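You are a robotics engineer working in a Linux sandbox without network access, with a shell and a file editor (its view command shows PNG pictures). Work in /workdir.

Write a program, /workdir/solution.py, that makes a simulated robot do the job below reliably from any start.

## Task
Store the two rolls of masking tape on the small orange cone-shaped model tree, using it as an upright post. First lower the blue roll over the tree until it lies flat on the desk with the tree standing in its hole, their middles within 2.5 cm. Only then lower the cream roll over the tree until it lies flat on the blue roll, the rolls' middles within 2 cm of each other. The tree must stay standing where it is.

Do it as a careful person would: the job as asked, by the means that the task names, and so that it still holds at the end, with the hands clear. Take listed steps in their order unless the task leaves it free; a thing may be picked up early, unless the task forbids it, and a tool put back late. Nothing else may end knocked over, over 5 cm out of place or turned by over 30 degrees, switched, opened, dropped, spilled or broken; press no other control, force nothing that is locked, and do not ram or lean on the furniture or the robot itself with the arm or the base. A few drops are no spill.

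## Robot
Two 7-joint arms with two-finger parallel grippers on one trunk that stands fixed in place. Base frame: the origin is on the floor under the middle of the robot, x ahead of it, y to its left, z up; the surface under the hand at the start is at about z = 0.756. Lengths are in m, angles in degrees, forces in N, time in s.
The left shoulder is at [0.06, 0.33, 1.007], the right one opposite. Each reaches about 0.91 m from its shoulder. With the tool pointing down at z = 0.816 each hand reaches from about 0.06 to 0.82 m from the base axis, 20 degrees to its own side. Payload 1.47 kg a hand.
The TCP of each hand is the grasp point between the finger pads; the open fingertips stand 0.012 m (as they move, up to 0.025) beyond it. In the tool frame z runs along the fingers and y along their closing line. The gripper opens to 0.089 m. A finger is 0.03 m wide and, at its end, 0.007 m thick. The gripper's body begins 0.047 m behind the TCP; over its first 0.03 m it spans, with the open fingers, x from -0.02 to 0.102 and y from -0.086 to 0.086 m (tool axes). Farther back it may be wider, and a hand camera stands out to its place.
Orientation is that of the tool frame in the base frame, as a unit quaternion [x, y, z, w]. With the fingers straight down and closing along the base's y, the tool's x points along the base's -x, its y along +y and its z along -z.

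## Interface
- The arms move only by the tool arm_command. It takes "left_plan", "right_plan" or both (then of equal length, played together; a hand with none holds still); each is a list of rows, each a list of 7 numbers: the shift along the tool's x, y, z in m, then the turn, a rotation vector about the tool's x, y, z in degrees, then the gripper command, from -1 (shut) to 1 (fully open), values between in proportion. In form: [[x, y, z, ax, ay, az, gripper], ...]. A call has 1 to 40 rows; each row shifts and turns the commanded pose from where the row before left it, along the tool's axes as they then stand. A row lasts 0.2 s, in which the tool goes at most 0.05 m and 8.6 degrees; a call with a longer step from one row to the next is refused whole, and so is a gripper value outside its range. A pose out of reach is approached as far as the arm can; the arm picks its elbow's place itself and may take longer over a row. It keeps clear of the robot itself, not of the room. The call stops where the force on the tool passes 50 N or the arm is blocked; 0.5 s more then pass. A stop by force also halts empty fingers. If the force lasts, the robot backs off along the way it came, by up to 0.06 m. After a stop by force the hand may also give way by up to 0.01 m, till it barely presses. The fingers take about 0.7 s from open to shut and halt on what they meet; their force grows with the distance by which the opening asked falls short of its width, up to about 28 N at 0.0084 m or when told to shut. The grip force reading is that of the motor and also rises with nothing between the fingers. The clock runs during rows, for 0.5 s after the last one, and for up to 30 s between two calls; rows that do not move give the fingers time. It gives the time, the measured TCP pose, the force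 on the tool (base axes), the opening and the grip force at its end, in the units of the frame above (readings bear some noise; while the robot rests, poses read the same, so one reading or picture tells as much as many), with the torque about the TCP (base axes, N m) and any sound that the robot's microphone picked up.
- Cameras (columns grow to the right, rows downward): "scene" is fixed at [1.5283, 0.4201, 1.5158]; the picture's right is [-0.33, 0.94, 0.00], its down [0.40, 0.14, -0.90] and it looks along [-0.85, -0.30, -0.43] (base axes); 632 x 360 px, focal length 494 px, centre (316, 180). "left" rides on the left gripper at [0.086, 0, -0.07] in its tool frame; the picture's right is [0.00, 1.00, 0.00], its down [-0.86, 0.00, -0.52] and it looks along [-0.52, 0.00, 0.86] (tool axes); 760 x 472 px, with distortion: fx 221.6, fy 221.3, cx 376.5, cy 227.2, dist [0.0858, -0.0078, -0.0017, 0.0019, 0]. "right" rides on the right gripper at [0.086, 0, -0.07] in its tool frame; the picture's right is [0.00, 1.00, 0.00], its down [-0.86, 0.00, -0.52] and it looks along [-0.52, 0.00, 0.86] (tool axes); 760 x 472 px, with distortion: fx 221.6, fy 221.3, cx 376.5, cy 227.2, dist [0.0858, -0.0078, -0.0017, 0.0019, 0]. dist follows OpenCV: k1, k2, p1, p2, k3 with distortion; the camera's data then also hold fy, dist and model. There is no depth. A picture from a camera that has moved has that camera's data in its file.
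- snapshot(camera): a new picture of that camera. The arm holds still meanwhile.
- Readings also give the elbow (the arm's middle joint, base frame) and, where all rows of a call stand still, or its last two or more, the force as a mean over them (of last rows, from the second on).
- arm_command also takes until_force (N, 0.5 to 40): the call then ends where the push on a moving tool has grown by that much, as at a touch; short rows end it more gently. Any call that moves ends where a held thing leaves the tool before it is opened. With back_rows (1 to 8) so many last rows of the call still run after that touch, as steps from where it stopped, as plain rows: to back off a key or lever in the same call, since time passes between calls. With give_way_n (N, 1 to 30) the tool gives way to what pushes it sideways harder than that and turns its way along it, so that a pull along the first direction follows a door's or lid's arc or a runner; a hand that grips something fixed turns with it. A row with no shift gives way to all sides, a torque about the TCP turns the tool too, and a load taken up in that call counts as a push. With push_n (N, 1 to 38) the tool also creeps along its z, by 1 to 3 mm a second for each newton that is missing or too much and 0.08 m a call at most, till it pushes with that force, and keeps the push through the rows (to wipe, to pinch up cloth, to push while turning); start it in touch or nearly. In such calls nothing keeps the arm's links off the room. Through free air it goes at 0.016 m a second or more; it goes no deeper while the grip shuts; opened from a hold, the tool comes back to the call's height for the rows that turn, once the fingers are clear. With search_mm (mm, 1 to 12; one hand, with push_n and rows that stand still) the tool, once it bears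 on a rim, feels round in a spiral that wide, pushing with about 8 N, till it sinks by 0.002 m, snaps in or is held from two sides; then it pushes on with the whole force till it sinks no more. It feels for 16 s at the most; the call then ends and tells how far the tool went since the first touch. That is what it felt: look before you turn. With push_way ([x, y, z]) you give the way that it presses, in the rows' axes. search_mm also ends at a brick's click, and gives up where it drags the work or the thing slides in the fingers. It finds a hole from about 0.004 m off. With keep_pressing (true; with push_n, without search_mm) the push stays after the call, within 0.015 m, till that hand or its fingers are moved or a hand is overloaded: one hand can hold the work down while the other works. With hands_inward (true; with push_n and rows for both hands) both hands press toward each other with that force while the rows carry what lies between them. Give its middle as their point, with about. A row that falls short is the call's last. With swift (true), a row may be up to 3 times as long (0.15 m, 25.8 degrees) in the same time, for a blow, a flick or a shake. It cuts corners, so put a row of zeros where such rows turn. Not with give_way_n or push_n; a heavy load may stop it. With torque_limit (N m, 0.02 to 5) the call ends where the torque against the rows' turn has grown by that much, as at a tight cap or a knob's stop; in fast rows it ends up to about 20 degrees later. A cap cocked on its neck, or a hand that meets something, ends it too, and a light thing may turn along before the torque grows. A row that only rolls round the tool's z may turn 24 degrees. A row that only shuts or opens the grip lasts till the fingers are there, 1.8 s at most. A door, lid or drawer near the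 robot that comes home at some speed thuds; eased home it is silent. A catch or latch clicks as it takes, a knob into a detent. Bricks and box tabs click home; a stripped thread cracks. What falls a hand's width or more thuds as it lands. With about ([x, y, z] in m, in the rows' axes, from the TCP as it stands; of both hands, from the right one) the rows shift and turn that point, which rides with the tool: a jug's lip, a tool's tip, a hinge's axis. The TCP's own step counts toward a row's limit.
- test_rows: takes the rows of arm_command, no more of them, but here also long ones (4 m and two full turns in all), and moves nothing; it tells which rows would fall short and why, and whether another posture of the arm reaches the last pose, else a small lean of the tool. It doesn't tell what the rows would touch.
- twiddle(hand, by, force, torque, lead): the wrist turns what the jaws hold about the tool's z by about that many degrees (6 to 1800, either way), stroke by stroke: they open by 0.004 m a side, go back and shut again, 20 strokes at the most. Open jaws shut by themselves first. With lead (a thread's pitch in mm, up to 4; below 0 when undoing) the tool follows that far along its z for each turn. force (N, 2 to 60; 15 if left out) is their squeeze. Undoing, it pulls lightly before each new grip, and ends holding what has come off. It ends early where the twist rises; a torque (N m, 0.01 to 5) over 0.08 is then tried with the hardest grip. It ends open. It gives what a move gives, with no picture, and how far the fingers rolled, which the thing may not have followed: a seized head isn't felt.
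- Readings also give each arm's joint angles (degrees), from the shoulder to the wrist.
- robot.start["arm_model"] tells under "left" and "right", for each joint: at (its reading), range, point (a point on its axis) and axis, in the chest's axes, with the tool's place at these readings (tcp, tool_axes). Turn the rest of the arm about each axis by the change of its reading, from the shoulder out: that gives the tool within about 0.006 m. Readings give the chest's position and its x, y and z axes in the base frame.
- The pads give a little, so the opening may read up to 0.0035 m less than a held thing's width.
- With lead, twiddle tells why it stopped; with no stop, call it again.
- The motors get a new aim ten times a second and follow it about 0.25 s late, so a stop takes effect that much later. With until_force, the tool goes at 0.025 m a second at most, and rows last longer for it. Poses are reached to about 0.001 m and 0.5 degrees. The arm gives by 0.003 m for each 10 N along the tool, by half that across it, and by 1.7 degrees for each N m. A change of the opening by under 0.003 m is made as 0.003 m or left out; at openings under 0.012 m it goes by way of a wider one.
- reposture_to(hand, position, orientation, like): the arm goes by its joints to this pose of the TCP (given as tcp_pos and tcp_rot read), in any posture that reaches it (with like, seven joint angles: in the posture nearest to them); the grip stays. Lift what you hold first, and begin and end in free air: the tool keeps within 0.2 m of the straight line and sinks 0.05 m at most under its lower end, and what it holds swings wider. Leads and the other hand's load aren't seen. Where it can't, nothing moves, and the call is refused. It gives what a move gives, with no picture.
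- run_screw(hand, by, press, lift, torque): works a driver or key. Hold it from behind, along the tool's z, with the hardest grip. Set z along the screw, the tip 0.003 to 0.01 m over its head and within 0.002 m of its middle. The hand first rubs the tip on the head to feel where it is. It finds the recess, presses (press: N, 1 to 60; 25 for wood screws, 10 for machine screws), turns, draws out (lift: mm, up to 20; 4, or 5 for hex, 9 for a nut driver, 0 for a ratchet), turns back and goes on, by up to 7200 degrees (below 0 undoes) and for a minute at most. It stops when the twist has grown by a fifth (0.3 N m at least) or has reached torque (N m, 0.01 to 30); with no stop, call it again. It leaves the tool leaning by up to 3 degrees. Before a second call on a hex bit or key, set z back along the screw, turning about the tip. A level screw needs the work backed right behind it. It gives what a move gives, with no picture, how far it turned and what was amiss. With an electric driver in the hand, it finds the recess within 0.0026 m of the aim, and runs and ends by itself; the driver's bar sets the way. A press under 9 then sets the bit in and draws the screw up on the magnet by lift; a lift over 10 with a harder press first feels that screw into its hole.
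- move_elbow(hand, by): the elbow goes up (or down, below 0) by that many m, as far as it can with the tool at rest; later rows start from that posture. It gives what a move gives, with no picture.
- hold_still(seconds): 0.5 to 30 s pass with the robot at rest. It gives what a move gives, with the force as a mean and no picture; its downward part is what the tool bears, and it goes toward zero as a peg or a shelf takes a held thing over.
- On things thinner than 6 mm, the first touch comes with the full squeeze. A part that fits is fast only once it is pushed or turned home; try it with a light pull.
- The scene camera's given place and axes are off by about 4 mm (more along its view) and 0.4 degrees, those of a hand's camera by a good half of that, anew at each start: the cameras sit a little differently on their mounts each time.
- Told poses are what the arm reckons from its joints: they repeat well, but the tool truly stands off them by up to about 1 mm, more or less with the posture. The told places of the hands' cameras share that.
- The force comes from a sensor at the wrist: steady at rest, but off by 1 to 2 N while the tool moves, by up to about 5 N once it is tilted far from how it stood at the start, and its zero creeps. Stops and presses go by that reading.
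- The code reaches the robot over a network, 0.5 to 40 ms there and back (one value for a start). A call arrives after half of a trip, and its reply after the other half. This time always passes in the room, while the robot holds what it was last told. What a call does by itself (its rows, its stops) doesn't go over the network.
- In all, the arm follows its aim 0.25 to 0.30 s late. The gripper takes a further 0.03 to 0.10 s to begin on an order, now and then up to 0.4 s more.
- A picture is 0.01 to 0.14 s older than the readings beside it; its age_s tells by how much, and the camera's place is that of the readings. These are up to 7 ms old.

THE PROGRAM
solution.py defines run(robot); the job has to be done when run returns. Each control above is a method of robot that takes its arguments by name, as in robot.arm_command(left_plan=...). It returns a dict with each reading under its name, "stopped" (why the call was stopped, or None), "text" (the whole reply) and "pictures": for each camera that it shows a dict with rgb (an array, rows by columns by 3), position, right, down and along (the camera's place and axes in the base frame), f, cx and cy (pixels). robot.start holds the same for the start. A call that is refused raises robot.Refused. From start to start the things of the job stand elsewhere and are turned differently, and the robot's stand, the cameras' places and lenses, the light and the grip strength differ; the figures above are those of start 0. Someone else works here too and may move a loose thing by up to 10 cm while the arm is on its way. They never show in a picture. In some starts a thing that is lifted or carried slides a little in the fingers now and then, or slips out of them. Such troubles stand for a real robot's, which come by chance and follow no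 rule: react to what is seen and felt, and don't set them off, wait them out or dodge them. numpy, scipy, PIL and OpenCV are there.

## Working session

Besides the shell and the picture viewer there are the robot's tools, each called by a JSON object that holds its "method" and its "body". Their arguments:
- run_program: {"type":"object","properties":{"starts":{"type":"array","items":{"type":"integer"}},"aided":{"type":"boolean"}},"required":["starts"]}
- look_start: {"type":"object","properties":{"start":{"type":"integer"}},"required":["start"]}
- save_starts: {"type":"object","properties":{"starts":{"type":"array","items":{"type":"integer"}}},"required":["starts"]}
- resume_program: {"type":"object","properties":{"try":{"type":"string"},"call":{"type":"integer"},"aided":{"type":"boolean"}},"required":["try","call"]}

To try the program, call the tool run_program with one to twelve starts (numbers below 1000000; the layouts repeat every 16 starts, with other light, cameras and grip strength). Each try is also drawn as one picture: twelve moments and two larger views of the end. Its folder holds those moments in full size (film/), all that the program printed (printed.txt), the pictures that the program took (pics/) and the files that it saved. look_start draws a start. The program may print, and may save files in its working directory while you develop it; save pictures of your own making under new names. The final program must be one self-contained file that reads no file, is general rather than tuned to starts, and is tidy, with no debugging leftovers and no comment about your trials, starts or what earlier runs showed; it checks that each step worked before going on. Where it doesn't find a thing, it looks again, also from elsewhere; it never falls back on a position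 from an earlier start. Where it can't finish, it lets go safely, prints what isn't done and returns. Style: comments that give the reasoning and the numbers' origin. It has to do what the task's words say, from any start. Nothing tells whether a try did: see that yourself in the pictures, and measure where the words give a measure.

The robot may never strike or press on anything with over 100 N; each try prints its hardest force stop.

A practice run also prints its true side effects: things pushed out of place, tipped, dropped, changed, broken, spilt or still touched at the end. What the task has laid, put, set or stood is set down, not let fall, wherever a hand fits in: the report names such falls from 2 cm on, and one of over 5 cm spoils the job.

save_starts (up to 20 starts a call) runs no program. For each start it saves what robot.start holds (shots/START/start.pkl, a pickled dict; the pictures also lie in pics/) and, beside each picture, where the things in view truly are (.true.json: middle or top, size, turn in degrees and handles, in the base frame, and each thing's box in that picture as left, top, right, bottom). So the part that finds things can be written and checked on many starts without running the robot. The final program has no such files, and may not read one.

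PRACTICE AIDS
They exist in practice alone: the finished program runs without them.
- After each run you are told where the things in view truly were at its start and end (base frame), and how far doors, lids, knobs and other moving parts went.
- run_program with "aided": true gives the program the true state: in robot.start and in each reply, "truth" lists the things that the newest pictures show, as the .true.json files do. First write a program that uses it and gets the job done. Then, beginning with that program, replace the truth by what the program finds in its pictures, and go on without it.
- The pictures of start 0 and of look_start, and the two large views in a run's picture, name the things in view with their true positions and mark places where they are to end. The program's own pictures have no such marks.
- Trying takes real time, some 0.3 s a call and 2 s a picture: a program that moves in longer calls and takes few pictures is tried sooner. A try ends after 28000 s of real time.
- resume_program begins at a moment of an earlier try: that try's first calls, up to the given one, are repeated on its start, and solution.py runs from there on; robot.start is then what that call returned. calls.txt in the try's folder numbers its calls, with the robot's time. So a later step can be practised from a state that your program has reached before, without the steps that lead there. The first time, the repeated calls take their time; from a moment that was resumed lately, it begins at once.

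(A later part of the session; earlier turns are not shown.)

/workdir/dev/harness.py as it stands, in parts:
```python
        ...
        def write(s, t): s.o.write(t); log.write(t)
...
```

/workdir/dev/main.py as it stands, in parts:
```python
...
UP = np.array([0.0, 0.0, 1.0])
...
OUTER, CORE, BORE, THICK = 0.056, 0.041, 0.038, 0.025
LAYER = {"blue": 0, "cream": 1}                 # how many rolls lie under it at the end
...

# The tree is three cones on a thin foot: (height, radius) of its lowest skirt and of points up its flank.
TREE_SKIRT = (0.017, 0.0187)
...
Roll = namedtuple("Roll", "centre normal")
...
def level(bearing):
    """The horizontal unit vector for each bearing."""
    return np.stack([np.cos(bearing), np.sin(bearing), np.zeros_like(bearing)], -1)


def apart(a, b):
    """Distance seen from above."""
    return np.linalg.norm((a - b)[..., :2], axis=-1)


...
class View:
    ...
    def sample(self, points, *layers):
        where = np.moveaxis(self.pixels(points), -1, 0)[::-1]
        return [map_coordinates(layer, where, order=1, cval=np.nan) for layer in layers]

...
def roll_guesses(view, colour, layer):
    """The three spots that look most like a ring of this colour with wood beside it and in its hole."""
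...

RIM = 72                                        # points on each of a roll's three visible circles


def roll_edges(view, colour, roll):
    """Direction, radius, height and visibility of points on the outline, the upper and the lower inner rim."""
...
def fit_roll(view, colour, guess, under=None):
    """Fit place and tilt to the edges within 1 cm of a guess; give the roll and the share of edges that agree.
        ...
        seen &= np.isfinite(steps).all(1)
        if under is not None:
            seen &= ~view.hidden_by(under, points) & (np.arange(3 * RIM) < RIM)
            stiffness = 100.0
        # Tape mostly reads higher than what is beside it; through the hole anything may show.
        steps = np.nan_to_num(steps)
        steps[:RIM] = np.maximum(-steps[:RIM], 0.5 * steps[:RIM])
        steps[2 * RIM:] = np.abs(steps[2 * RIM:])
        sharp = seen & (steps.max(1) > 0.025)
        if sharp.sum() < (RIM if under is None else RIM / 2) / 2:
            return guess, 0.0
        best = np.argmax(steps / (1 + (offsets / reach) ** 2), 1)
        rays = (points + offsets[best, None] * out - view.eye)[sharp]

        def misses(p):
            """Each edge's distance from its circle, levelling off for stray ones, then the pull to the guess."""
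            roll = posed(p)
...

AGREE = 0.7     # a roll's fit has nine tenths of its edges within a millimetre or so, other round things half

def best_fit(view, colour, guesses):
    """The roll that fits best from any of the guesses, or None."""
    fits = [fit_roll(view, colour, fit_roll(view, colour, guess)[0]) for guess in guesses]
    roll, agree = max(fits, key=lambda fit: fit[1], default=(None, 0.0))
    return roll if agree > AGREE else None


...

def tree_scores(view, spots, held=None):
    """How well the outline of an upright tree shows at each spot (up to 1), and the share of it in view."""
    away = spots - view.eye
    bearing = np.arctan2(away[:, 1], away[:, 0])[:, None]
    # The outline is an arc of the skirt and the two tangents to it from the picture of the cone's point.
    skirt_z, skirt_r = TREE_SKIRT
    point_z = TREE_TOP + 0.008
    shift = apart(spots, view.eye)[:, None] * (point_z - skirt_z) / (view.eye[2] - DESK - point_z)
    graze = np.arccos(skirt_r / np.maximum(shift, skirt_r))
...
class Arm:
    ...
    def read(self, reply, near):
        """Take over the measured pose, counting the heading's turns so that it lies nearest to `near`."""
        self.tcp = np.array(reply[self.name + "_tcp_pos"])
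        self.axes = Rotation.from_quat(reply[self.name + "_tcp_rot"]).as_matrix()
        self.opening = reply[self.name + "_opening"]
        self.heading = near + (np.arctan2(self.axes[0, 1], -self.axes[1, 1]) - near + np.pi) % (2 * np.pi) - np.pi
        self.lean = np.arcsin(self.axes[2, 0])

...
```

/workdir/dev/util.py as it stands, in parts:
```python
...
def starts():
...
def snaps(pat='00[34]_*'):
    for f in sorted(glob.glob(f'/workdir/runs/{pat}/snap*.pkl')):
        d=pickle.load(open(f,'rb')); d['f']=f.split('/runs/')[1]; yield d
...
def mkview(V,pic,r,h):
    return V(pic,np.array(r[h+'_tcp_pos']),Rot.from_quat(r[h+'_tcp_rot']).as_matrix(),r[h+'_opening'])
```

```bash
cd /workdir/dev; cat > t9.py <<'EOF'
from util import *
from main import *
import sys
tr=[];fa=[]
def ratio(v,r):
    ring=level(np.arange(16)*np.pi/8)
    hole=np.nanmedian(v.sample(r.centre+0.02*ring,v.paleness)[0]); tape=np.nanmedian(v.sample(r.centre+0.048*ring+THICK/2*UP,v.paleness)[0])
    return round(float(hole/tape),2)
def go(name,v,K):
    c='cream'; T=np.array(K[c]['centre'])
    for l in(0,1):
        for g in roll_guesses(v,c,l):
            r,q=fit_roll(v,c,fit_roll(v,c,g)[0])
            if q>0.55: (fa if apart(r.centre,T)>0.04 else tr).append((ratio(v,r),round(float(q),2),name,r.centre.round(3).tolist(),round(float(apart(r.centre,v.eye)),2)))
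if sys.argv[1]=='a':
    for s,d,K in starts():
        for h in('left','right'): go(f'{s}{h}',mkview(View,d['pictures'][h],d,h),K)
else:
    for d in snaps():
        if d['tag'] in('park','hover','check','after','moved') and d['cam']!='scene': go(d['f'],mkview(View,d['pic'],d['r'],d['cam']),d['K'])
print('true',len(tr)); [print(x) for x in sorted(tr)[-8:]]
print('false',len(fa)); [print(x) for x in sorted(fa)[:8]]; print('hi q');[print(x) for x in sorted(fa,key=lambda x:x[1])[-6:]]
EOF
python t9.py a > /tmp/o1 2>/dev/null & python t9.py b > /tmp/o2 2>/dev/null; wait; cat /tmp/o1 /tmp/o2
```

```text
true 258
(0.2, 1.0, '86right', [0.406, 0.029, 0.771], 0.03)
(0.2, 1.0, '86right', [0.406, 0.029, 0.771], 0.03)
(0.21, 0.96, '34right', [0.378, -0.006, 0.771], 0.02)
(0.21, 0.99, '34right', [0.378, -0.006, 0.772], 0.02)
(0.21, 1.0, '70right', [0.408, 0.027, 0.772], 0.03)
(0.21, 1.0, '70right', [0.408, 0.027, 0.772], 0.03)
(0.24, 0.99, '6right', [0.406, 0.028, 0.771], 0.03)
(0.24, 0.99, '6right', [0.406, 0.028, 0.771], 0.03)
false 18
(0.12, 0.6, '61left', [0.216, 0.095, 0.774], 0.08)
(0.15, 0.68, '58left', [0.202, 0.189, 0.779], 0.12)
(0.16, 0.65, '38left', [0.255, 0.313, 0.769], 0.19)
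(0.23, 0.65, '53right', [0.237, -0.143, 0.778], 0.11)
(0.26, 0.74, '62right', [0.252, -0.137, 0.768], 0.1)
(0.3, 0.67, '5right', [0.238, -0.145, 0.781], 0.11)
(0.34, 0.81, '5left', [0.262, 0.101, 0.777], 0.1)
(0.41, 0.6, '32right', [0.203, -0.111, 0.782], 0.09)
hi q
(0.42, 0.71, '86left', [0.212, 0.279, 0.813], 0.15)
(0.43, 0.73, '83left', [0.235, 0.152, 0.784], 0.11)
(0.26, 0.74, '62right', [0.252, -0.137, 0.768], 0.1)
(0.63, 0.75, '51left', [0.244, 0.14, 0.777], 0.11)
(0.54, 0.78, '83right', [0.218, -0.075, 0.8], 0.08)
(0.34, 0.81, '5left', [0.262, 0.101, 0.777], 0.1)
true 154
(0.17, 0.98, '004_start28/snap16_left_hover.pkl', [0.416, -0.115, 0.77], 0.05)
(0.17, 0.98, '004_start28/snap16_left_hover.pkl', [0.416, -0.115, 0.77], 0.05)
(0.17, 0.99, '004_start20/snap13_right_hover.pkl', [0.419, -0.124, 0.771], 0.05)
(0.19, 1.0, '004_start29/snap13_right_hover.pkl', [0.462, -0.327, 0.768], 0.05)
(0.19, 1.0, '004_start29/snap13_right_hover.pkl', [0.462, -0.327, 0.768], 0.05)
(0.22, 1.0, '004_start17/snap13_right_hover.pkl', [0.415, -0.141, 0.776], 0.06)
(0.24, 0.59, '004_start26/snap23_right_hover.pkl', [0.33, -0.126, 0.81], 0.05)
(0.43, 0.59, '004_start26/snap18_right_hover.pkl', [0.331, -0.115, 0.811], 0.05)
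false 11
(0.5, 0.66, '004_start21/snap02_left_hover.pkl', [0.327, -0.213, 0.801], 0.29)
(0.62, 0.58, '004_start21/snap10_left_hover.pkl', [0.752, 0.066, 0.79], 0.24)
(0.67, 0.69, '004_start29/snap13_right_hover.pkl', [0.342, -0.391, 0.803], 0.1)
(0.68, 0.61, '004_start21/snap10_left_hover.pkl', [0.408, -0.221, 0.792], 0.22)
(0.75, 0.59, '004_start22/snap11_left_after.pkl', [0.737, 0.12, 0.791], 0.3)
(0.83, 0.6, '004_start25/snap22_right_after.pkl', [0.644, 0.067, 0.792], 0.31)
(0.89, 0.56, '004_start18/snap23_left_hover.pkl', [0.65, 0.061, 0.795], 0.29)
(0.89, 0.6, '004_start21/snap05_left_hover.pkl', [0.408, -0.208, 0.787], 0.23)
hi q
(0.89, 0.6, '004_start21/snap05_left_hover.pkl', [0.408, -0.208, 0.787], 0.23)
(0.83, 0.6, '004_start25/snap22_right_after.pkl', [0.644, 0.067, 0.792], 0.31)
(0.68, 0.61, '004_start21/snap10_left_hover.pkl', [0.408, -0.221, 0.792], 0.22)
(0.5, 0.66, '004_start21/snap02_left_hover.pkl', [0.327, -0.213, 0.801], 0.29)
(0.93, 0.68, '003_start0/snap27_right_after.pkl', [0.67, 0.069, 0.797], 0.36)
(0.67, 0.69, '004_start29/snap13_right_hover.pkl', [0.342, -0.391, 0.803], 0.1)
```

```bash
cd /workdir/dev; cat > t9.py <<'EOF'
from util import *
import importlib,sys
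src=open('main.py').read()
def variant(a,b):
    g={}; assert a in src; exec(src.replace(a,b),g); return g
V=[variant("steps.max(1) > 0.025",x) for x in ("steps.max(1) > 0.025","steps.max(1) > max(0.025,0.15*np.percentile(steps.max(1)[seen] if seen.any() else 0,75))","steps.max(1) > max(0.025,0.25*np.percentile(steps.max(1)[seen] if seen.any() else 0,75))")]
from main import *
tr=[];fa=[]
def go(name,v,K,c):
    T=np.array(K[c]['centre'])
    gs=[g for l in(0,1) for g in roll_guesses(v,c,l)] if 'held' not in name else [Roll(T,UP)]
    best=None
    for g in gs:
        f=[m['fit_roll'](v,c,m['fit_roll'](v,c,g)[0]) for m in V]; q=[x[1] for x in f]
        if apart(f[0][0].centre,T)>0.04: fa.append(q)
        elif best is None or q[0]>best[0]: best=q
    if best and best[0]>0: tr.append(best)
if sys.argv[1]=='a':
    for s,d,K in starts():
        for h in('left','right'): go(f'{s}{h}',mkview(View,d['pictures'][h],d,h),K,'cream')
else:
    for d in snaps():
        if d['cam']=='scene': continue
        v=mkview(View,d['pic'],d['r'],d['cam'])
        if d['tag'] in('hover','check','after'): go(d['f'],v,d['K'],'cream')
        elif d['tag'] in('lifted','over','lower','near','down') and d['r'][d['cam']+'_opening']>0.01: go('held',v,d['K'],d['cur'])
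np.set_printoptions(precision=2,suppress=True,linewidth=200)
print('true',len(tr)); print(np.sort(tr,0)[:10].T); print('false',len(fa)); print(np.sort(fa,0)[-8:].T)
EOF
python t9.py a > /tmp/o1 2>&1 & python t9.py b > /tmp/o2 2>&1; wait; cat /tmp/o1 /tmp/o2
```

```text
true 132
[[0.95 0.95 0.97 0.98 0.98 0.98 0.98 0.98 0.98 0.99]
 [0.92 0.92 0.93 0.93 0.93 0.93 0.94 0.94 0.95 0.96]
 [0.85 0.86 0.86 0.86 0.87 0.88 0.88 0.88 0.89 0.89]]
false 425
[[0.68 0.69 0.71 0.73 0.74 0.75 0.78 0.81]
 [0.69 0.71 0.73 0.73 0.74 0.75 0.77 0.78]
 [0.56 0.57 0.59 0.62 0.63 0.64 0.65 0.7 ]]
true 219
[[0.77 0.85 0.86 0.87 0.87 0.88 0.88 0.88 0.88 0.88]
 [0.76 0.77 0.77 0.77 0.77 0.78 0.79 0.8  0.8  0.81]
 [0.72 0.72 0.72 0.73 0.75 0.75 0.75 0.76 0.76 0.77]]
false 124
[[0.58 0.59 0.6  0.6  0.61 0.66 0.68 0.69]
 [0.6  0.6  0.61 0.62 0.65 0.68 0.69 0.89]
 [0.56 0.56 0.59 0.59 0.61 0.62 0.79 0.86]]
```

```bash
cd /workdir/dev; python - <<'EOF'
s=open('main.py').read()
old=s[s.index("AGREE = 0.7 "):s.index("def tree_scores")]
new='''def best_fit(view, colour, guesses, least=AGREE):
    """The roll that fits best from any of the guesses, or None."""
    fits = [fit_roll(view, colour, fit_roll(view, colour, guess)[0]) for guess in guesses]
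    roll, agree = max(fits, key=lambda fit: fit[1], default=(None, 0.0))
    return roll if agree > least else None


def see_roll(view, colour, hint=None):
    """Look for a roll in the whole picture, on the desk or on top of something, and where it was last seen."""
    hints = [] if hint is None else [hint]
    guesses = [guess for layer in LAYER.values() for guess in roll_guesses(view, colour, layer)]
    return best_fit(view, colour, guesses + hints, AGREE_NEW) or best_fit(view, colour, hints)


'''
s=s.replace(old,new)
s=s.replace('''RIM = 72                                        # points on each of a roll's three visible circles


''','')
s=s.replace('''# The tree is three cones''','''RIM = 72                                        # points sought on each of a roll's three visible circles
# Share of those points that must agree with a fit. A roll gives 0.9 or more in a free view and somewhat
# less in the hand; other pale round things give up to 0.8, so a roll at a new place needs more.
AGREE, AGREE_NEW = 0.7, 0.85

# The tree is three cones''')
open('main.py','w').write(s)
EOF
cat main.py harness.py > ../solution.py; python -c "import main"
```

```text
(no output)
```

{"method": "run_program", "body": {"starts": [18,21,24,25], "aided": true}}

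```text
start 18: the program ran to its end; ended at 153 s after 114 calls; force stops 0; side effects: none; picture: runs/009_start18/film.png
truly, at the start (base frame, m): masking tape middle [0.372, 0.371, 0.768], turned -80.0 degrees; desk window side top [0.33, 0.04, 0.756], turned 90.0 degrees; masking tape middle [0.377, -0.006, 0.768], turned -118.0 degrees; model tree middle [0.284, 0.184, 0.796], turned 90.0 degrees; calculator plus key middle [0.652, 0.112, 0.771], slid to -0.0 (shut 0.0, open 0.002); calculator equals key middle [0.652, 0.134, 0.771], slid to -0.0 (shut 0.0, open 0.002); calculator minus key middle [0.674, 0.112, 0.771], slid to -0.0 (shut 0.0, open 0.002); calculator point key middle [0.652, 0.156, 0.771], slid to -0.0 (shut 0.0, open 0.002); calculator three key middle [0.674, 0.134, 0.771], slid to -0.0 (shut 0.0, open 0.002); calculator zero key middle [0.652, 0.178, 0.771], slid to -0.0 (shut 0.0, open 0.002); calculator times key middle [0.696, 0.112, 0.771], slid to -0.0 (shut 0.0, open 0.002); calculator two key middle [0.674, 0.156, 0.771], slid to -0.0 (shut 0.0, open 0.002); model lorry middle [0.6, 0.468, 0.776], turned 90.0 degrees; calculator six key middle [0.696, 0.134, 0.771], slid to -0.0 (shut 0.0, open 0.002); calculator one key middle [0.674, 0.178, 0.771], slid to -0.0 (shut 0.0, open 0.002); calculator five key middle [0.696, 0.156, 0.771], slid to -0.0 (shut 0.0, open 0.002)
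truly, at the end (base frame, m): masking tape middle [0.29, 0.174, 0.768], turned -137.0 degrees; desk window side top [0.33, 0.04, 0.756], turned 90.0 degrees; masking tape middle [0.288, 0.173, 0.793], turned -15.0 degrees; model tree middle [0.284, 0.184, 0.796], turned 90.0 degrees; desk lamp middle [0.555, -0.4, 1.041], turned 90.0 degrees; desk lamp switch middle [0.592, -0.37, 0.783], turned to -0.0 degrees (shut 0.0, open 40.0); computer middle [0.613, -0.75, 0.983], turned 121.0 degrees; calculator zero key middle [0.652, 0.178, 0.771], slid to -0.0 (shut 0.0, open 0.002)
truly, parts that move: calculator plus key slides from 0 (shut) to 2 (open) mm: -0 at the start, -0 to -0 on the way, -0 at the end; calculator equals key slides from 0 (shut) to 2 (open) mm: -0 at the start, -0 to -0 on the way, -0 at the end; calculator minus key slides from 0 (shut) to 2 (open) mm: -0 at the start, -0 to -0 on the way, -0 at the end; calculator point key slides from 0 (shut) to 2 (open) mm: -0 at the start, -0 to -0 on the way, -0 at the end; calculator three key slides from 0 (shut) to 2 (open) mm: -0 at the start, -0 to -0 on the way, -0 at the end; calculator zero key slides from 0 (shut) to 2 (open) mm: -0 at the start, -0 to -0 on the way, -0 at the end; calculator times key slides from 0 (shut) to 2 (open) mm: -0 at the start, -0 to -0 on the way, -0 at the end; calculator two key slides from 0 (shut) to 2 (open) mm: -0 at the start, -0 to -0 on the way, -0 at the end
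blue roll: it isn't in the fingers
blue roll: it isn't in the fingers
blue roll: it isn't in the fingers
The blue roll lies flat round the tree, its middle 11 mm from the tree's.
The cream roll lies flat round the tree, its middle 2 mm from the blue roll's.
Both rolls are stored on the tree.

start 21: the program ran to its end; ended at 131 s after 88 calls; force stops 0; side effects: none; picture: runs/009_start21/film.png
truly, at the start (base frame, m): masking tape middle [0.56, 0.0, 0.768], turned -125.0 degrees; desk window side top [0.43, -0.01, 0.756], turned 90.0 degrees; masking tape middle [0.366, -0.329, 0.768], turned 119.0 degrees; model tree middle [0.387, 0.113, 0.796], turned 90.0 degrees; desk lamp arm middle [0.646, -0.134, 1.292], turned to 0.1 degrees (shut -15.0, open 35.0); model lorry middle [0.7, 0.229, 0.776], turned 90.0 degrees; calculator zero key middle [0.752, 0.128, 0.771], slid to -0.0 (shut 0.0, open 0.002); calculator point key middle [0.752, 0.106, 0.771], slid to -0.0 (shut 0.0, open 0.002); calculator equals key middle [0.752, 0.084, 0.771], slid to -0.0 (shut 0.0, open 0.002); calculator plus key middle [0.752, 0.062, 0.771], slid to -0.0 (shut 0.0, open 0.002); calculator one key middle [0.774, 0.128, 0.771], slid to -0.0 (shut 0.0, open 0.002); calculator two key middle [0.774, 0.106, 0.771], slid to -0.0 (shut 0.0, open 0.002); calculator three key middle [0.774, 0.084, 0.771], slid to -0.0 (shut 0.0, open 0.002); calculator minus key middle [0.774, 0.062, 0.771], slid to -0.0 (shut 0.0, open 0.002); desk lamp middle [0.655, -0.45, 1.041], turned 90.0 degrees; calculator four key middle [0.796, 0.128, 0.771], slid to -0.0 (shut 0.0, open 0.002)
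truly, at the end (base frame, m): masking tape middle [0.38, 0.119, 0.768], turned -116.0 degrees; desk window side top [0.43, -0.01, 0.756], turned 90.0 degrees; masking tape middle [0.379, 0.121, 0.793], turned -159.0 degrees; model tree middle [0.387, 0.113, 0.796], turned 90.0 degrees; computer power button middle [0.642, -0.574, 0.891], slid to -0.0 (shut 0.0, open 0.002); desk lamp middle [0.655, -0.45, 1.041], turned 90.0 degrees; desk lamp switch middle [0.692, -0.42, 0.783], turned to -0.0 degrees (shut 0.0, open 40.0)
truly, parts that move: desk lamp arm turns from -15 (shut) to 35 (open) degrees: 0.1 at the start, 0.1 to 0.1 on the way, 0.1 at the end; calculator zero key slides from 0 (shut) to 2 (open) mm: -0 at the start, -0 to -0 on the way, -0 at the end; calculator point key slides from 0 (shut) to 2 (open) mm: -0 at the start, -0 to -0 on the way, -0 at the end; calculator equals key slides from 0 (shut) to 2 (open) mm: -0 at the start, -0 to -0 on the way, -0 at the end; calculator plus key slides from 0 (shut) to 2 (open) mm: -0 at the start, -0 to -0 on the way, -0 at the end; calculator one key slides from 0 (shut) to 2 (open) mm: -0 at the start, -0 to -0 on the way, -0 at the end; calculator two key slides from 0 (shut) to 2 (open) mm: -0 at the start, -0 to -0 on the way, -0 at the end; calculator three key slides from 0 (shut) to 2 (open) mm: -0 at the start, -0 to -0 on the way, -0 at the end
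blue roll: it has shifted too far in the fingers
The blue roll lies flat round the tree, its middle 11 mm from the tree's.
The cream roll lies flat round the tree, its middle 2 mm from the blue roll's.
Both rolls are stored on the tree.

start 24: the program ran to its end; ended at 129 s after 99 calls; force stops 0; side effects: none; picture: runs/009_start24/film.png
truly, at the start (base frame, m): masking tape middle [0.39, 0.418, 0.768], turned -57.0 degrees; desk window side top [0.33, -0.01, 0.756], turned 90.0 degrees; masking tape middle [0.334, -0.096, 0.768], turned -97.0 degrees; model tree middle [0.385, 0.121, 0.796], turned 90.0 degrees; desk lamp arm middle [0.546, -0.134, 1.292], turned to 0.1 degrees (shut -15.0, open 35.0); model lorry middle [0.6, 0.382, 0.776], turned 90.0 degrees; calculator plus key middle [0.652, 0.062, 0.771], slid to -0.0 (shut 0.0, open 0.002); calculator equals key middle [0.652, 0.084, 0.771], slid to -0.0 (shut 0.0, open 0.002); calculator point key middle [0.652, 0.106, 0.771], slid to -0.0 (shut 0.0, open 0.002); calculator minus key middle [0.674, 0.062, 0.771], slid to -0.0 (shut 0.0, open 0.002); calculator three key middle [0.674, 0.084, 0.771], slid to -0.0 (shut 0.0, open 0.002); calculator zero key middle [0.652, 0.128, 0.771], slid to -0.0 (shut 0.0, open 0.002); calculator two key middle [0.674, 0.106, 0.771], slid to -0.0 (shut 0.0, open 0.002); calculator times key middle [0.696, 0.062, 0.771], slid to -0.0 (shut 0.0, open 0.002); calculator one key middle [0.674, 0.128, 0.771], slid to -0.0 (shut 0.0, open 0.002); calculator six key middle [0.696, 0.084, 0.771], slid to -0.0 (shut 0.0, open 0.002)
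truly, at the end (base frame, m): masking tape middle [0.376, 0.124, 0.768], turned -97.0 degrees; desk window side top [0.33, -0.01, 0.756], turned 90.0 degrees; masking tape middle [0.375, 0.121, 0.793], turned -89.0 degrees; model tree middle [0.385, 0.121, 0.796], turned 90.0 degrees; computer power button middle [0.542, -0.574, 0.891], slid to -0.0 (shut 0.0, open 0.002); desk lamp middle [0.555, -0.45, 1.041], turned 90.0 degrees; desk lamp switch middle [0.592, -0.42, 0.783], turned to -0.0 degrees (shut 0.0, open 40.0); model lorry middle [0.6, 0.382, 0.776], turned 90.0 degrees; computer middle [0.613, -0.8, 0.983], turned 121.0 degrees; mug middle [0.72, -0.25, 0.803], turned -70.0 degrees
truly, parts that move: desk lamp arm turns from -15 (shut) to 35 (open) degrees: 0.1 at the start, 0.1 to 0.1 on the way, 0.1 at the end; calculator plus key slides from 0 (shut) to 2 (open) mm: -0 at the start, -0 to -0 on the way, -0 at the end; calculator equals key slides from 0 (shut) to 2 (open) mm: -0 at the start, -0 to -0 on the way, -0 at the end; calculator point key slides from 0 (shut) to 2 (open) mm: -0 at the start, -0 to -0 on the way, -0 at the end; calculator minus key slides from 0 (shut) to 2 (open) mm: -0 at the start, -0 to -0 on the way, -0 at the end; calculator three key slides from 0 (shut) to 2 (open) mm: -0 at the start, -0 to -0 on the way, -0 at the end; calculator zero key slides from 0 (shut) to 2 (open) mm: -0 at the start, -0 to -0 on the way, -0 at the end; calculator two key slides from 0 (shut) to 2 (open) mm: -0 at the start, -0 to -0 on the way, -0 at the end
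blue roll: it isn't in the fingers
The blue roll lies flat round the tree, its middle 11 mm from the tree's.
cream roll: it isn't in the fingers
The cream roll lies flat round the tree, its middle 2 mm from the blue roll's.
Both rolls are stored on the tree.

start 25: the program ran to its end; ended at 191 s after 120 calls; force stops 0; side effects: none; picture: runs/009_start25/film.png
truly, at the start (base frame, m): masking tape middle [0.41, 0.358, 0.768], turned -40.0 degrees; desk window side top [0.33, -0.01, 0.756], turned 90.0 degrees; masking tape middle [0.257, -0.345, 0.768], turned -110.0 degrees; model tree middle [0.373, -0.178, 0.796], turned 90.0 degrees; desk lamp middle [0.555, -0.45, 1.041], turned 90.0 degrees; desk lamp switch middle [0.592, -0.42, 0.783], turned to -0.0 degrees (shut 0.0, open 40.0); mug middle [0.72, -0.25, 0.803], turned -70.0 degrees; calculator equals key middle [0.652, 0.084, 0.771], slid to -0.0 (shut 0.0, open 0.002); calculator plus key middle [0.652, 0.062, 0.771], slid to -0.0 (shut 0.0, open 0.002); calculator point key middle [0.652, 0.106, 0.771], slid to -0.0 (shut 0.0, open 0.002); calculator zero key middle [0.652, 0.128, 0.771], slid to -0.0 (shut 0.0, open 0.002)
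truly, at the end (base frame, m): masking tape middle [0.363, -0.187, 0.768], turned -13.0 degrees; desk window side top [0.33, -0.01, 0.756], turned 90.0 degrees; masking tape middle [0.364, -0.172, 0.793], turned -32.0 degrees; model tree middle [0.373, -0.178, 0.796], turned 90.0 degrees; desk lamp middle [0.555, -0.45, 1.041], turned 90.0 degrees; desk lamp switch middle [0.592, -0.42, 0.783], turned to -0.0 degrees (shut 0.0, open 40.0); model lorry middle [0.552, 0.31, 0.776], turned 90.0 degrees; computer middle [0.613, -0.8, 0.983], turned 121.0 degrees; mug middle [0.72, -0.25, 0.803], turned -70.0 degrees
truly, parts that move: desk lamp switch turns from 0 (shut) to 40 (open) degrees: -0 at the start, -0 to -0 on the way, -0 at the end; calculator equals key slides from 0 (shut) to 2 (open) mm: -0 at the start, -0 to -0 on the way, -0 at the end; calculator plus key slides from 0 (shut) to 2 (open) mm: -0 at the start, -0 to -0 on the way, -0 at the end; calculator point key slides from 0 (shut) to 2 (open) mm: -0 at the start, -0 to -0 on the way, -0 at the end; calculator zero key slides from 0 (shut) to 2 (open) mm: -0 at the start, -0 to -0 on the way, -0 at the end; calculator three key slides from 0 (shut) to 2 (open) mm: -0 at the start, -0 to -0 on the way, -0 at the end; calculator minus key slides from 0 (shut) to 2 (open) mm: -0 at the start, -0 to -0 on the way, -0 at the end; calculator two key slides from 0 (shut) to 2 (open) mm: -0 at the start, -0 to -0 on the way, -0 at the end
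The blue roll lies flat round the tree, its middle 14 mm from the tree's.
cream roll: the hand fell short with it (None)
cream roll: the hand fell short with it (None)
The cream roll lies flat round the tree, its middle 14 mm from the blue roll's.
Both rolls are stored on the tree.
```

```bash
cd /workdir/runs; sed 's/np.float64//g' 009_start18/log.txt | cut -c1-210 | head -150
```

```text
     fit_tree ([0.2811, 0.1787, 0.756], 'score', array([0.99]), array([1.]))
     best_fit ('blue', [0.3692, 0.3697, 0.7746], (0.6), 'q', (0.98))
     best_fit ('cream', [0.373, -0.0049, 0.7727], (0.4), 'q', (0.99))
t=3.8 l go<survey n4 [0.3598, 0.5128, 0.9558] 180 o 0.0888 F [-0.2, 0.1, 0.0] q [-44, -23, 11, 141, 5, 62, 144] 
t=11.3 l go<park n35 [0.3604, 0.4599, 0.9562] -80 o 0.0888 F [-0.1, 0.6, -0.3] q [30, -40, -58, 139, -10, 70, -96] 
t=12.8 r go<survey n5 [0.36, 0.0207, 0.9562] -180 o 0.0888 F [0.2, 0.2, 0.1] q [48, -1, 2, 120, 0, 61, -130] 
t=16.9 r go<park n14 [0.3599, -0.4594, 0.9566] 80 o 0.0888 F [-0.2, 1.1, -0.2] q [6, -26, -40, 139, 7, 69, -112] 
t=21.5 l go<look_at n17 [0.1884, 0.0862, 0.9057] 45 o 0.0888 F [0.1, 0.1, -0.1] q [40, -30, 36, 152, -4, 64, 118] 
  snap 0 look_at [([0.372, 0.371, 0.768], 0), ([0.377, -0.006, 0.768], 0)] [0.284, 0.184, 0.796] 0
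     fit_tree ([0.283, 0.1865, 0.756], 'score', array([0.99]), array([1.]))
t=24.0 l go<look_at n7 [0.3368, 0.2446, 0.9057] 75 o 0.0888 F [0.0, -0.3, 0.3] q [14, -28, 18, 154, -17, 60, 114] 
  snap 1 look_at [([0.372, 0.371, 0.768], 0), ([0.377, -0.006, 0.768], 0)] [0.284, 0.184, 0.796] 0
     best_fit ('blue', [0.3691, 0.372, 0.7707], (0.6), 'q', (1.0))
     fit_tree ([0.2795, 0.1845, 0.756], 'score', array([0.96]), array([1.]))
  GRIP blue left -1 60 0.046 clutter 0.01 gap 0.14
t=25.9 l go<approach n4 [0.4062, 0.3444, 0.9066] 60 o 0.0464 F [-0.1, 0.1, 0.0] q [7, -26, 2, 156, -32, 45, 90] 
  snap 2 approach [([0.372, 0.371, 0.768], 0), ([0.377, -0.006, 0.768], 0)] [0.284, 0.184, 0.796] 0
     best_fit ('blue', [0.3705, 0.3747, 0.7721], (0.8), 'q', (1.0))
t=29.5 l approach<pick n15 [0.4077, 0.3468, 0.833] 60 o 0.0464 F [-0.1, -0.2, 0.0] q [1, -13, 4, 159, -44, 31, 102] 
  snap 3 approach [([0.372, 0.371, 0.768], 0), ([0.377, -0.006, 0.768], 0)] [0.284, 0.184, 0.796] 0
     best_fit ('blue', [0.37, 0.3742, 0.7702], (0.3), 'q', (1.0))
t=32.2 l approach<pick n10 [0.4069, 0.3473, 0.7876] 60 o 0.0464 F [0.0, -0.2, 0.1] q [-3, -3, 5, 158, -58, 24, 115] 
  snap 4 approach [([0.372, 0.371, 0.768], 0), ([0.377, -0.006, 0.768], 0)] [0.284, 0.184, 0.796] 0
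     best_fit ('blue', [0.3701, 0.3742, 0.7693], (0.3), 'q', (1.0))
t=33.8 l pick<store n1 [0.4069, 0.3474, 0.7877] 60 o 0.0216 F [0.0, -0.3, 0.0] q [-3, -4, 5, 158, -58, 24, 116] 
  snap 5 check_hold [([0.371, 0.375, 0.769], 0), ([0.377, -0.006, 0.768], 0)] [0.284, 0.184, 0.796] 0
     best_fit ('blue', [0.369, 0.3775, 0.7696], (0.3), 'q', (1.0))
t=35.4 l carry<place n7 [0.4064, 0.3465, 0.8623] 60 o 0.0 F [-0.1, -0.4, 0.0] q [3, -19, 3, 159, -37, 36, 95] stopped in row 6 (left hand): the held thing left the tool; the commanded pose is now the 
blue roll: it isn't in the fingers
t=36.5 l go<rise n2 [0.406, 0.3469, 0.9062] 60 o 0.0 F [-0.5, -0.2, -0.2] q [5, -26, 2, 156, -31, 44, 89] 
t=37.6 l free_hand<store n1 [0.4065, 0.3464, 0.9062] 60 o 0.0456 F [-0.3, -0.3, 0.1] q [5, -26, 2, 156, -31, 44, 89] 
t=40.3 l go<look_at n10 [0.1901, 0.0947, 0.9063] 45 o 0.0456 F [-0.2, -0.1, 0.2] q [38, -33, 37, 153, -3, 64, 115] 
  snap 6 look_at [([0.381, 0.381, 0.768], 0), ([0.377, -0.006, 0.768], 0)] [0.284, 0.184, 0.796] 0
     fit_tree ([0.283, 0.187, 0.756], 'score', array([0.99]), array([1.]))
t=42.8 l go<look_at n7 [0.3361, 0.2522, 0.9058] 75 o 0.0456 F [0.0, -0.1, 0.3] q [13, -29, 18, 155, -17, 60, 113] 
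  snap 7 look_at [([0.381, 0.381, 0.768], 0), ([0.377, -0.006, 0.768], 0)] [0.284, 0.184, 0.796] 0
     best_fit ('blue', [0.3779, 0.3816, 0.7706], (0.6), 'q', (1.0))
     fit_tree ([0.2795, 0.184, 0.756], 'score', array([0.94]), array([0.54]))
  GRIP blue left -1 60 0.046 clutter 0.01 gap 0.151
t=45.0 l go<approach n4 [0.4139, 0.354, 0.9055] 60 o 0.0456 F [-0.4, -0.2, 0.2] q [3, -24, 3, 155, -30, 43, 88] 
  snap 8 approach [([0.381, 0.381, 0.768], 0), ([0.377, -0.006, 0.768], 0)] [0.284, 0.184, 0.796] 0
     best_fit ('blue', [0.3794, 0.3834, 0.7719], (0.7), 'q', (1.0))
t=48.6 l approach<pick n15 [0.4161, 0.3549, 0.8334] 60 o 0.0456 F [-0.3, -0.3, 0.2] q [-3, -12, 6, 158, -44, 30, 101] 
  snap 9 approach [([0.381, 0.381, 0.768], 0), ([0.377, -0.006, 0.768], 0)] [0.284, 0.184, 0.796] 0
     best_fit ('blue', [0.3793, 0.3838, 0.77], (0.4), 'q', (1.0))
t=51.3 l approach<pick n10 [0.4169, 0.3574, 0.7878] 60 o 0.0456 F [-0.2, -0.1, 0.0] q [-6, -2, 6, 156, -59, 24, 115] 
  snap 10 approach [([0.381, 0.381, 0.768], 0), ([0.377, -0.006, 0.768], 0)] [0.284, 0.184, 0.796] 0
     best_fit ('blue', [0.3794, 0.384, 0.7694], (0.4), 'q', (1.0))
t=52.6 l pick<store n1 [0.4164, 0.3571, 0.7879] 60 o 0.0212 F [0.0, -0.1, 0.2] q [-6, -2, 6, 156, -59, 24, 115] 
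  snap 11 check_hold [([0.38, 0.384, 0.769], 1), ([0.377, -0.006, 0.768], 0)] [0.284, 0.184, 0.796] 0
     best_fit ('blue', [0.3784, 0.3871, 0.7701], (0.8), 'q', (1.0))
t=54.5 l carry<place n7 [0.4165, 0.3574, 0.8844] 60 o 0.0 F [-0.2, -0.1, 0.1] q [0, -21, 4, 156, -33, 39, 89] stopped in row 7 (left hand): the held thing left the tool; the commanded pose is now the 
blue roll: it isn't in the fingers
t=55.4 l go<rise n1 [0.4166, 0.3573, 0.9062] 60 o 0.0 F [-0.2, -0.3, -0.2] q [2, -24, 4, 155, -30, 43, 87] 
t=56.5 l free_hand<store n1 [0.4163, 0.3571, 0.906] 60 o 0.0456 F [-0.2, -0.2, 0.1] q [2, -24, 4, 155, -30, 43, 87] 
t=59.2 l go<look_at n10 [0.1895, 0.0954, 0.9053] 45 o 0.0456 F [0.0, -0.1, 0.1] q [36, -34, 39, 154, -1, 64, 114] 
  snap 12 look_at [([0.389, 0.379, 0.768], 0), ([0.377, -0.006, 0.768], 0)] [0.284, 0.184, 0.796] 0
     fit_tree ([0.2833, 0.1869, 0.756], 'score', array([0.99]), array([1.]))
t=62.5 l go<look_at n7 [0.3462, 0.2608, 0.9072] 75 o 0.0456 F [-0.2, -0.2, 0.0] q [8, -29, 21, 154, -16, 58, 110] 
  snap 13 look_at [([0.389, 0.379, 0.768], 0), ([0.377, -0.006, 0.768], 0)] [0.284, 0.184, 0.796] 0
     best_fit ('blue', [0.3862, 0.3804, 0.7707], (0.8), 'q', (1.0))
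     fit_tree ([0.2797, 0.1843, 0.756], 'score', array([0.92]), array([0.46]))
  GRIP blue left -1 60 0.046 clutter 0.02 gap 0.154
t=64.6 l go<approach n4 [0.4233, 0.3542, 0.9056] 60 o 0.0456 F [-0.3, 0.0, 0.0] q [0, -22, 6, 153, -30, 42, 86] 
  snap 14 approach [([0.389, 0.379, 0.768], 0), ([0.377, -0.006, 0.768], 0)] [0.284, 0.184, 0.796] 0
     best_fit ('blue', [0.3878, 0.3823, 0.7718], (0.8), 'q', (1.0))
t=69.0 l approach<pick n15 [0.4245, 0.3551, 0.8328] 60 o 0.0456 F [-0.2, -0.1, 0.1] q [-5, -10, 8, 156, -43, 29, 100] 
  snap 15 approach [([0.389, 0.379, 0.768], 0), ([0.377, -0.006, 0.768], 0)] [0.284, 0.184, 0.796] 0
     best_fit ('blue', [0.3876, 0.3825, 0.77], (0.2), 'q', (1.0))
t=71.5 l approach<pick n9 [0.425, 0.3558, 0.7874] 60 o 0.0456 F [-0.1, -0.2, 0.3] q [-8, 0, 9, 155, -60, 24, 115] 
  snap 16 approach [([0.389, 0.379, 0.768], 0), ([0.377, -0.006, 0.768], 0)] [0.284, 0.184, 0.796] 0
     best_fit ('blue', [0.3879, 0.3822, 0.7696], (0.3), 'q', (1.0))
t=72.7 l pick<store n1 [0.4251, 0.3557, 0.7875] 60 o 0.0208 F [0.1, -0.2, 0.2] q [-8, 0, 9, 155, -60, 24, 115] 
  snap 17 check_hold [([0.39, 0.383, 0.769], 1), ([0.377, -0.006, 0.768], 0)] [0.284, 0.184, 0.796] 0
     best_fit ('blue', [0.3878, 0.3856, 0.7698], (0.5), 'q', (1.0))
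t=74.8 l carry<place n7 [0.4248, 0.3553, 0.887] 60 o 0.0208 F [0.0, -0.2, -0.9] q [-2, -19, 7, 154, -32, 39, 89] 
  snap 18 check_hold [([0.389, 0.382, 0.869], 1), ([0.377, -0.006, 0.768], 0)] [0.284, 0.184, 0.796] 0
     best_fit ('blue', [0.3867, 0.385, 0.8691], (3.2), 'q', (0.96))
t=76.6 l carry<place n6 [0.354, 0.2286, 0.8885] 45 o 0.0 F [-0.1, -0.1, 0.2] q [15, -31, 18, 162, -21, 44, 91] stopped in row 6 (left hand): the held thing left the tool; the commanded pose is now the 
blue roll: it isn't in the fingers
t=77.3 l go<rise n1 [0.3534, 0.2286, 0.9064] 45 o 0.0 F [-0.1, 0.0, 0.1] q [16, -34, 17, 160, -19, 47, 88] 
t=78.4 l free_hand<store n1 [0.3535, 0.2286, 0.9064] 45 o 0.0456 F [0.0, -0.1, 0.1] q [16, -34, 17, 160, -19, 47, 88] 
t=80.5 l go<look_at n7 [0.1915, 0.0951, 0.9061] 45 o 0.0456 F [0.1, 0.0, 0.5] q [34, -35, 41, 153, 0, 64, 112] 
  snap 19 look_at [([0.345, 0.279, 0.768], 0), ([0.377, -0.006, 0.768], 0)] [0.284, 0.184, 0.796] 0
     fit_tree ([0.2832, 0.187, 0.756], 'score', array([0.99]), array([1.]))
t=82.0 l go<look_at n3 [0.2605, 0.1549, 0.906] 60 o 0.0456 F [-0.1, -0.2, 0.3] q [24, -34, 33, 156, -5, 63, 113] 
  snap 20 look_at [([0.345, 0.279, 0.768], 0), ([0.377, -0.006, 0.768], 0)] [0.284, 0.184, 0.796] 0
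     best_fit ('blue', [0.3423, 0.2804, 0.7703], (0.8), 'q', (1.0))
     fit_tree ([0.2815, 0.1852, 0.756], 'score', array([0.99]), array([1.]))
  GRIP blue left -1 60 0.046 clutter 0.02 gap 0.055
t=84.5 l go<approach n5 [0.3786, 0.2531, 0.9061] 60 o 0.0456 F [-0.4, 0.0, 0.1] q [7, -26, 19, 154, -20, 50, 98] 
  snap 21 approach [([0.345, 0.279, 0.768], 0), ([0.377, -0.006, 0.768], 0)] [0.284, 0.184, 0.796] 0
     best_fit ('blue', [0.3435, 0.2823, 0.7717], (0.9), 'q', (1.0))
t=88.1 l approach<pick n15 [0.3795, 0.255, 0.8332] 60 o 0.0456 F [-0.1, 0.0, 0.2] q [1, -15, 24, 158, -31, 37, 110] 
  snap 22 approach [([0.345, 0.279, 0.768], 0), ([0.377, -0.006, 0.768], 0)] [0.284, 0.184, 0.796] 0
     best_fit ('blue', [0.3433, 0.2826, 0.7699], (0.3), 'q', (1.0))
t=90.8 l approach<pick n10 [0.3803, 0.2556, 0.7878] 60 o 0.0456 F [-0.1, -0.3, 0.2] q [-3, -4, 26, 158, -46, 31, 123] 
  snap 23 approach [([0.345, 0.279, 0.768], 0), ([0.377, -0.006, 0.768], 0)] [0.284, 0.184, 0.796] 0
     best_fit ('blue', [0.3432, 0.2824, 0.7692], (0.4), 'q', (1.0))
t=92.0 l pick<store n1 [0.3799, 0.2557, 0.7879] 60 o 0.0212 F [-0.1, -0.6, 0.2] q [-4, -5, 26, 158, -46, 30, 124] 
  snap 24 check_hold [([0.343, 0.283, 0.769], 0), ([0.377, -0.006, 0.768], 0)] [0.284, 0.184, 0.796] 0
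     best_fit ('blue', [0.3417, 0.2861, 0.7697], (0.3), 'q', (1.0))
t=94.1 l carry<place n7 [0.3803, 0.2547, 0.8862] 60 o 0.022 F [-0.2, -0.1, -0.8] q [5, -23, 21, 155, -22, 47, 100] 
  snap 25 check_hold [([0.344, 0.283, 0.859], 6), ([0.377, -0.006, 0.768], 0)] [0.284, 0.184, 0.796] 0
     best_fit ('blue', [0.3421, 0.2856, 0.8593], (4.8), 'q', (0.94))
t=95.4 l carry<place n3 [0.3583, 0.2247, 0.9003] 45 o 0.022 F [-0.1, 0.0, -1.1] q [13, -32, 20, 160, -18, 46, 88] 
  snap 26 check_hold [([0.331, 0.261, 0.873], 7), ([0.377, -0.006, 0.768], 0)] [0.284, 0.184, 0.796] 0
     best_fit ('blue', [0.3297, 0.2642, 0.8733], (5.5), 'q', (0.98))
t=97.0 l carry<place n5 [0.3166, 0.1384, 0.9008] 45 o 0.022 F [0.0, 0.0, -0.8] q [19, -27, 32, 153, -13, 52, 101] 
  snap 27 check_hold [([0.289, 0.175, 0.874], 6), ([0.377, -0.006, 0.768], 0)] [0.284, 0.184, 0.796] 0
     best_fit ('blue', [0.2879, 0.1784, 0.8743], (6.1), 'q', (0.98))
     fit_tree ([0.281, 0.1866, 0.756], 'score', array([0.94]), array([0.74]))
t=98.0 l centre_on_tree<place n1 [0.3142, 0.1376, 0.9005] 45 o 0.022 F [-0.2, -0.2, -0.5] q [20, -26, 30, 153, -14, 52, 102] 
t=100.5 l carry<place n9 [0.3152, 0.1381, 0.8564] 45 o 0.022 F [0.2, 0.1, -0.6] q [17, -20, 34, 157, -18, 44, 108] 
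  snap 28 check_hold [([0.288, 0.174, 0.829], 7), ([0.377, -0.006, 0.768], 0)] [0.284, 0.184, 0.796] 0
     best_fit ('blue', [0.2867, 0.1778, 0.8296], (6.0), 'q', (0.97))
     fit_tree ([0.2833, 0.187, 0.756], 'score', array([0.96]), array([0.91]))
t=101.4 l centre_on_tree<place n1 [0.3169, 0.1369, 0.8565] 45 o 0.022 F [-0.1, -0.6, -0.6] q [17, -20, 34, 156, -19, 44, 108] 
t=103.3 l carry<place n7 [0.3166, 0.1381, 0.826] 45 o 0.022 F [-0.1, -0.1, -0.7] q [13, -15, 37, 158, -25, 38, 114] 
  snap 29 check_hold [([0.289, 0.174, 0.798], 7), ([0.377, -0.006, 0.768], 0)] [0.284, 0.184, 0.796] 0
     best_fit ('blue', [0.2881, 0.1776, 0.7989], (5.1), 'q', (0.95))
     fit_tree ([0.2818, 0.1868, 0.756], 'score', array([0.96]), array([1.]))
t=107.6 l touch_down<set_down n26 [0.3171, 0.1383, 0.7944] 45 o 0.0208 F [-0.2, -0.2, -0.6] q [8, -6, 40, 157, -37, 35, 125] stopped in row 18 (left hand): the force on the tool changed by as much as was asked;
  snap 30 check_hold [([0.289, 0.175, 0.772], 3), ([0.377, -0.006, 0.768], 0)] [0.284, 0.184, 0.796] 0
     best_fit ('blue', [0.2883, 0.1785, 0.7727], (1.8), 'q', (0.87))
t=108.7 l release<set_down n1 [0.3165, 0.1388, 0.7945] 45 o 0.0304 F [-0.1, -0.2, 0.2] q [9, -7, 40, 157, -36, 35, 124] 
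t=110.6 l go<rise n7 [0.3162, 0.1386, 0.8559] 45 o 0.0304 F [-0.1, -0.1, 0.0] q [17, -20, 34, 156, -18, 44, 107] 
t=111.6 l go<rise n2 [0.3162, 0.1387, 0.9056] 45 o 0.0304 F [-0.1, 0.2, -0.2] q [20, -27, 31, 153, -13, 53, 101] 
t=112.9 l go<look_at n4 [0.1902, 0.0944, 0.9055] 45 o 0.0304 F [-0.2, 0.0, 0.1] q [34, -35, 42, 153, 0, 64, 113] 
  snap 31 look_at [([0.29, 0.174, 0.768], 0), ([0.377, -0.006, 0.768], 0)] [0.284, 0.184, 0.796] 0
     fit_tree ([0.2828, 0.1868, 0.756], 'score', array([1.]), array([1.]))
t=114.3 l go<look_at n1 [0.1964, 0.0865, 0.9067] 45 o 0.0304 F [-0.2, -0.1, 0.3] q [32, -33, 42, 152, 0, 63, 112] 
  snap 32 look_at [([0.29, 0.174, 0.768], 0), ([0.377, -0.006, 0.768], 0)] [0.284, 0.184, 0.796] 0
     best_fit ('blue', [0.2879, 0.176, 0.7713], (0.7), 'q', (0.96))
     fit_tree ([0.2827, 0.1862, 0.756], 'score', array([1.]), array([1.]))
The blue roll lies flat round the tree, its middle 11 mm from the tree's.
t=115.5 l go<look_at n1 [0.1912, 0.0947, 0.9058] 45 o 0.0304 F [-0.1, -0.2, 0.1] q [34, -35, 41, 154, 1, 64, 112] 
  snap 33 look_at [([0.29, 0.174, 0.768], 0), ([0.377, -0.006, 0.768], 0)] [0.284, 0.184, 0.796] 0
     fit_tree ([0.2828, 0.1868, 0.756], 'score', array([1.]), array([1.]))
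t=117.8 l go<look_at n5 [0.2476, -0.0386, 0.9055] 15 o 0.0304 F [-0.3, 0.3, 0.3] q [23, -10, 50, 137, -22, 50, 102] 
  snap 34 look_at [([0.29, 0.174, 0.768], 0), ([0.377, -0.006, 0.768], 0)] [0.284, 0.184, 0.796] 0
     best_fit ('cream', [0.3767, -0.0027, 0.7694], (1.1), 'q', (1.0))
     fit_tree ([0.2846, 0.1877, 0.756], 'score', array([0.99]), array([1.]))
  GRIP cream left -1 -60 0.046 clutter 0.0 gap 0.147
t=121.3 l go<approach n11 [0.3348, -0.021, 0.9061] -60 o 0.0464 F [-0.2, -0.1, 0.2] q [51, -12, 1, 150, 11, 19, -18] 
  snap 35 approach [([0.29, 0.174, 0.768], 0), ([0.377, -0.006, 0.768], 0)] [0.284, 0.184, 0.796] 0
     best_fit ('cream', [0.381, -0.0051, 0.77], (0.6), 'q', (0.99))
t=125.0 l approach<pick n15 [0.3397, -0.0227, 0.8329] -60 o 0.0464 F [-0.1, 0.1, 0.3] q [55, 1, 0, 151, 27, 5, -31] 
  snap 36 approach [([0.29, 0.174, 0.768], 0), ([0.377, -0.006, 0.768], 0)] [0.284, 0.184, 0.796] 0
     best_fit ('cream', [0.381, -0.0057, 0.7696], (0.4), 'q', (1.0))
```

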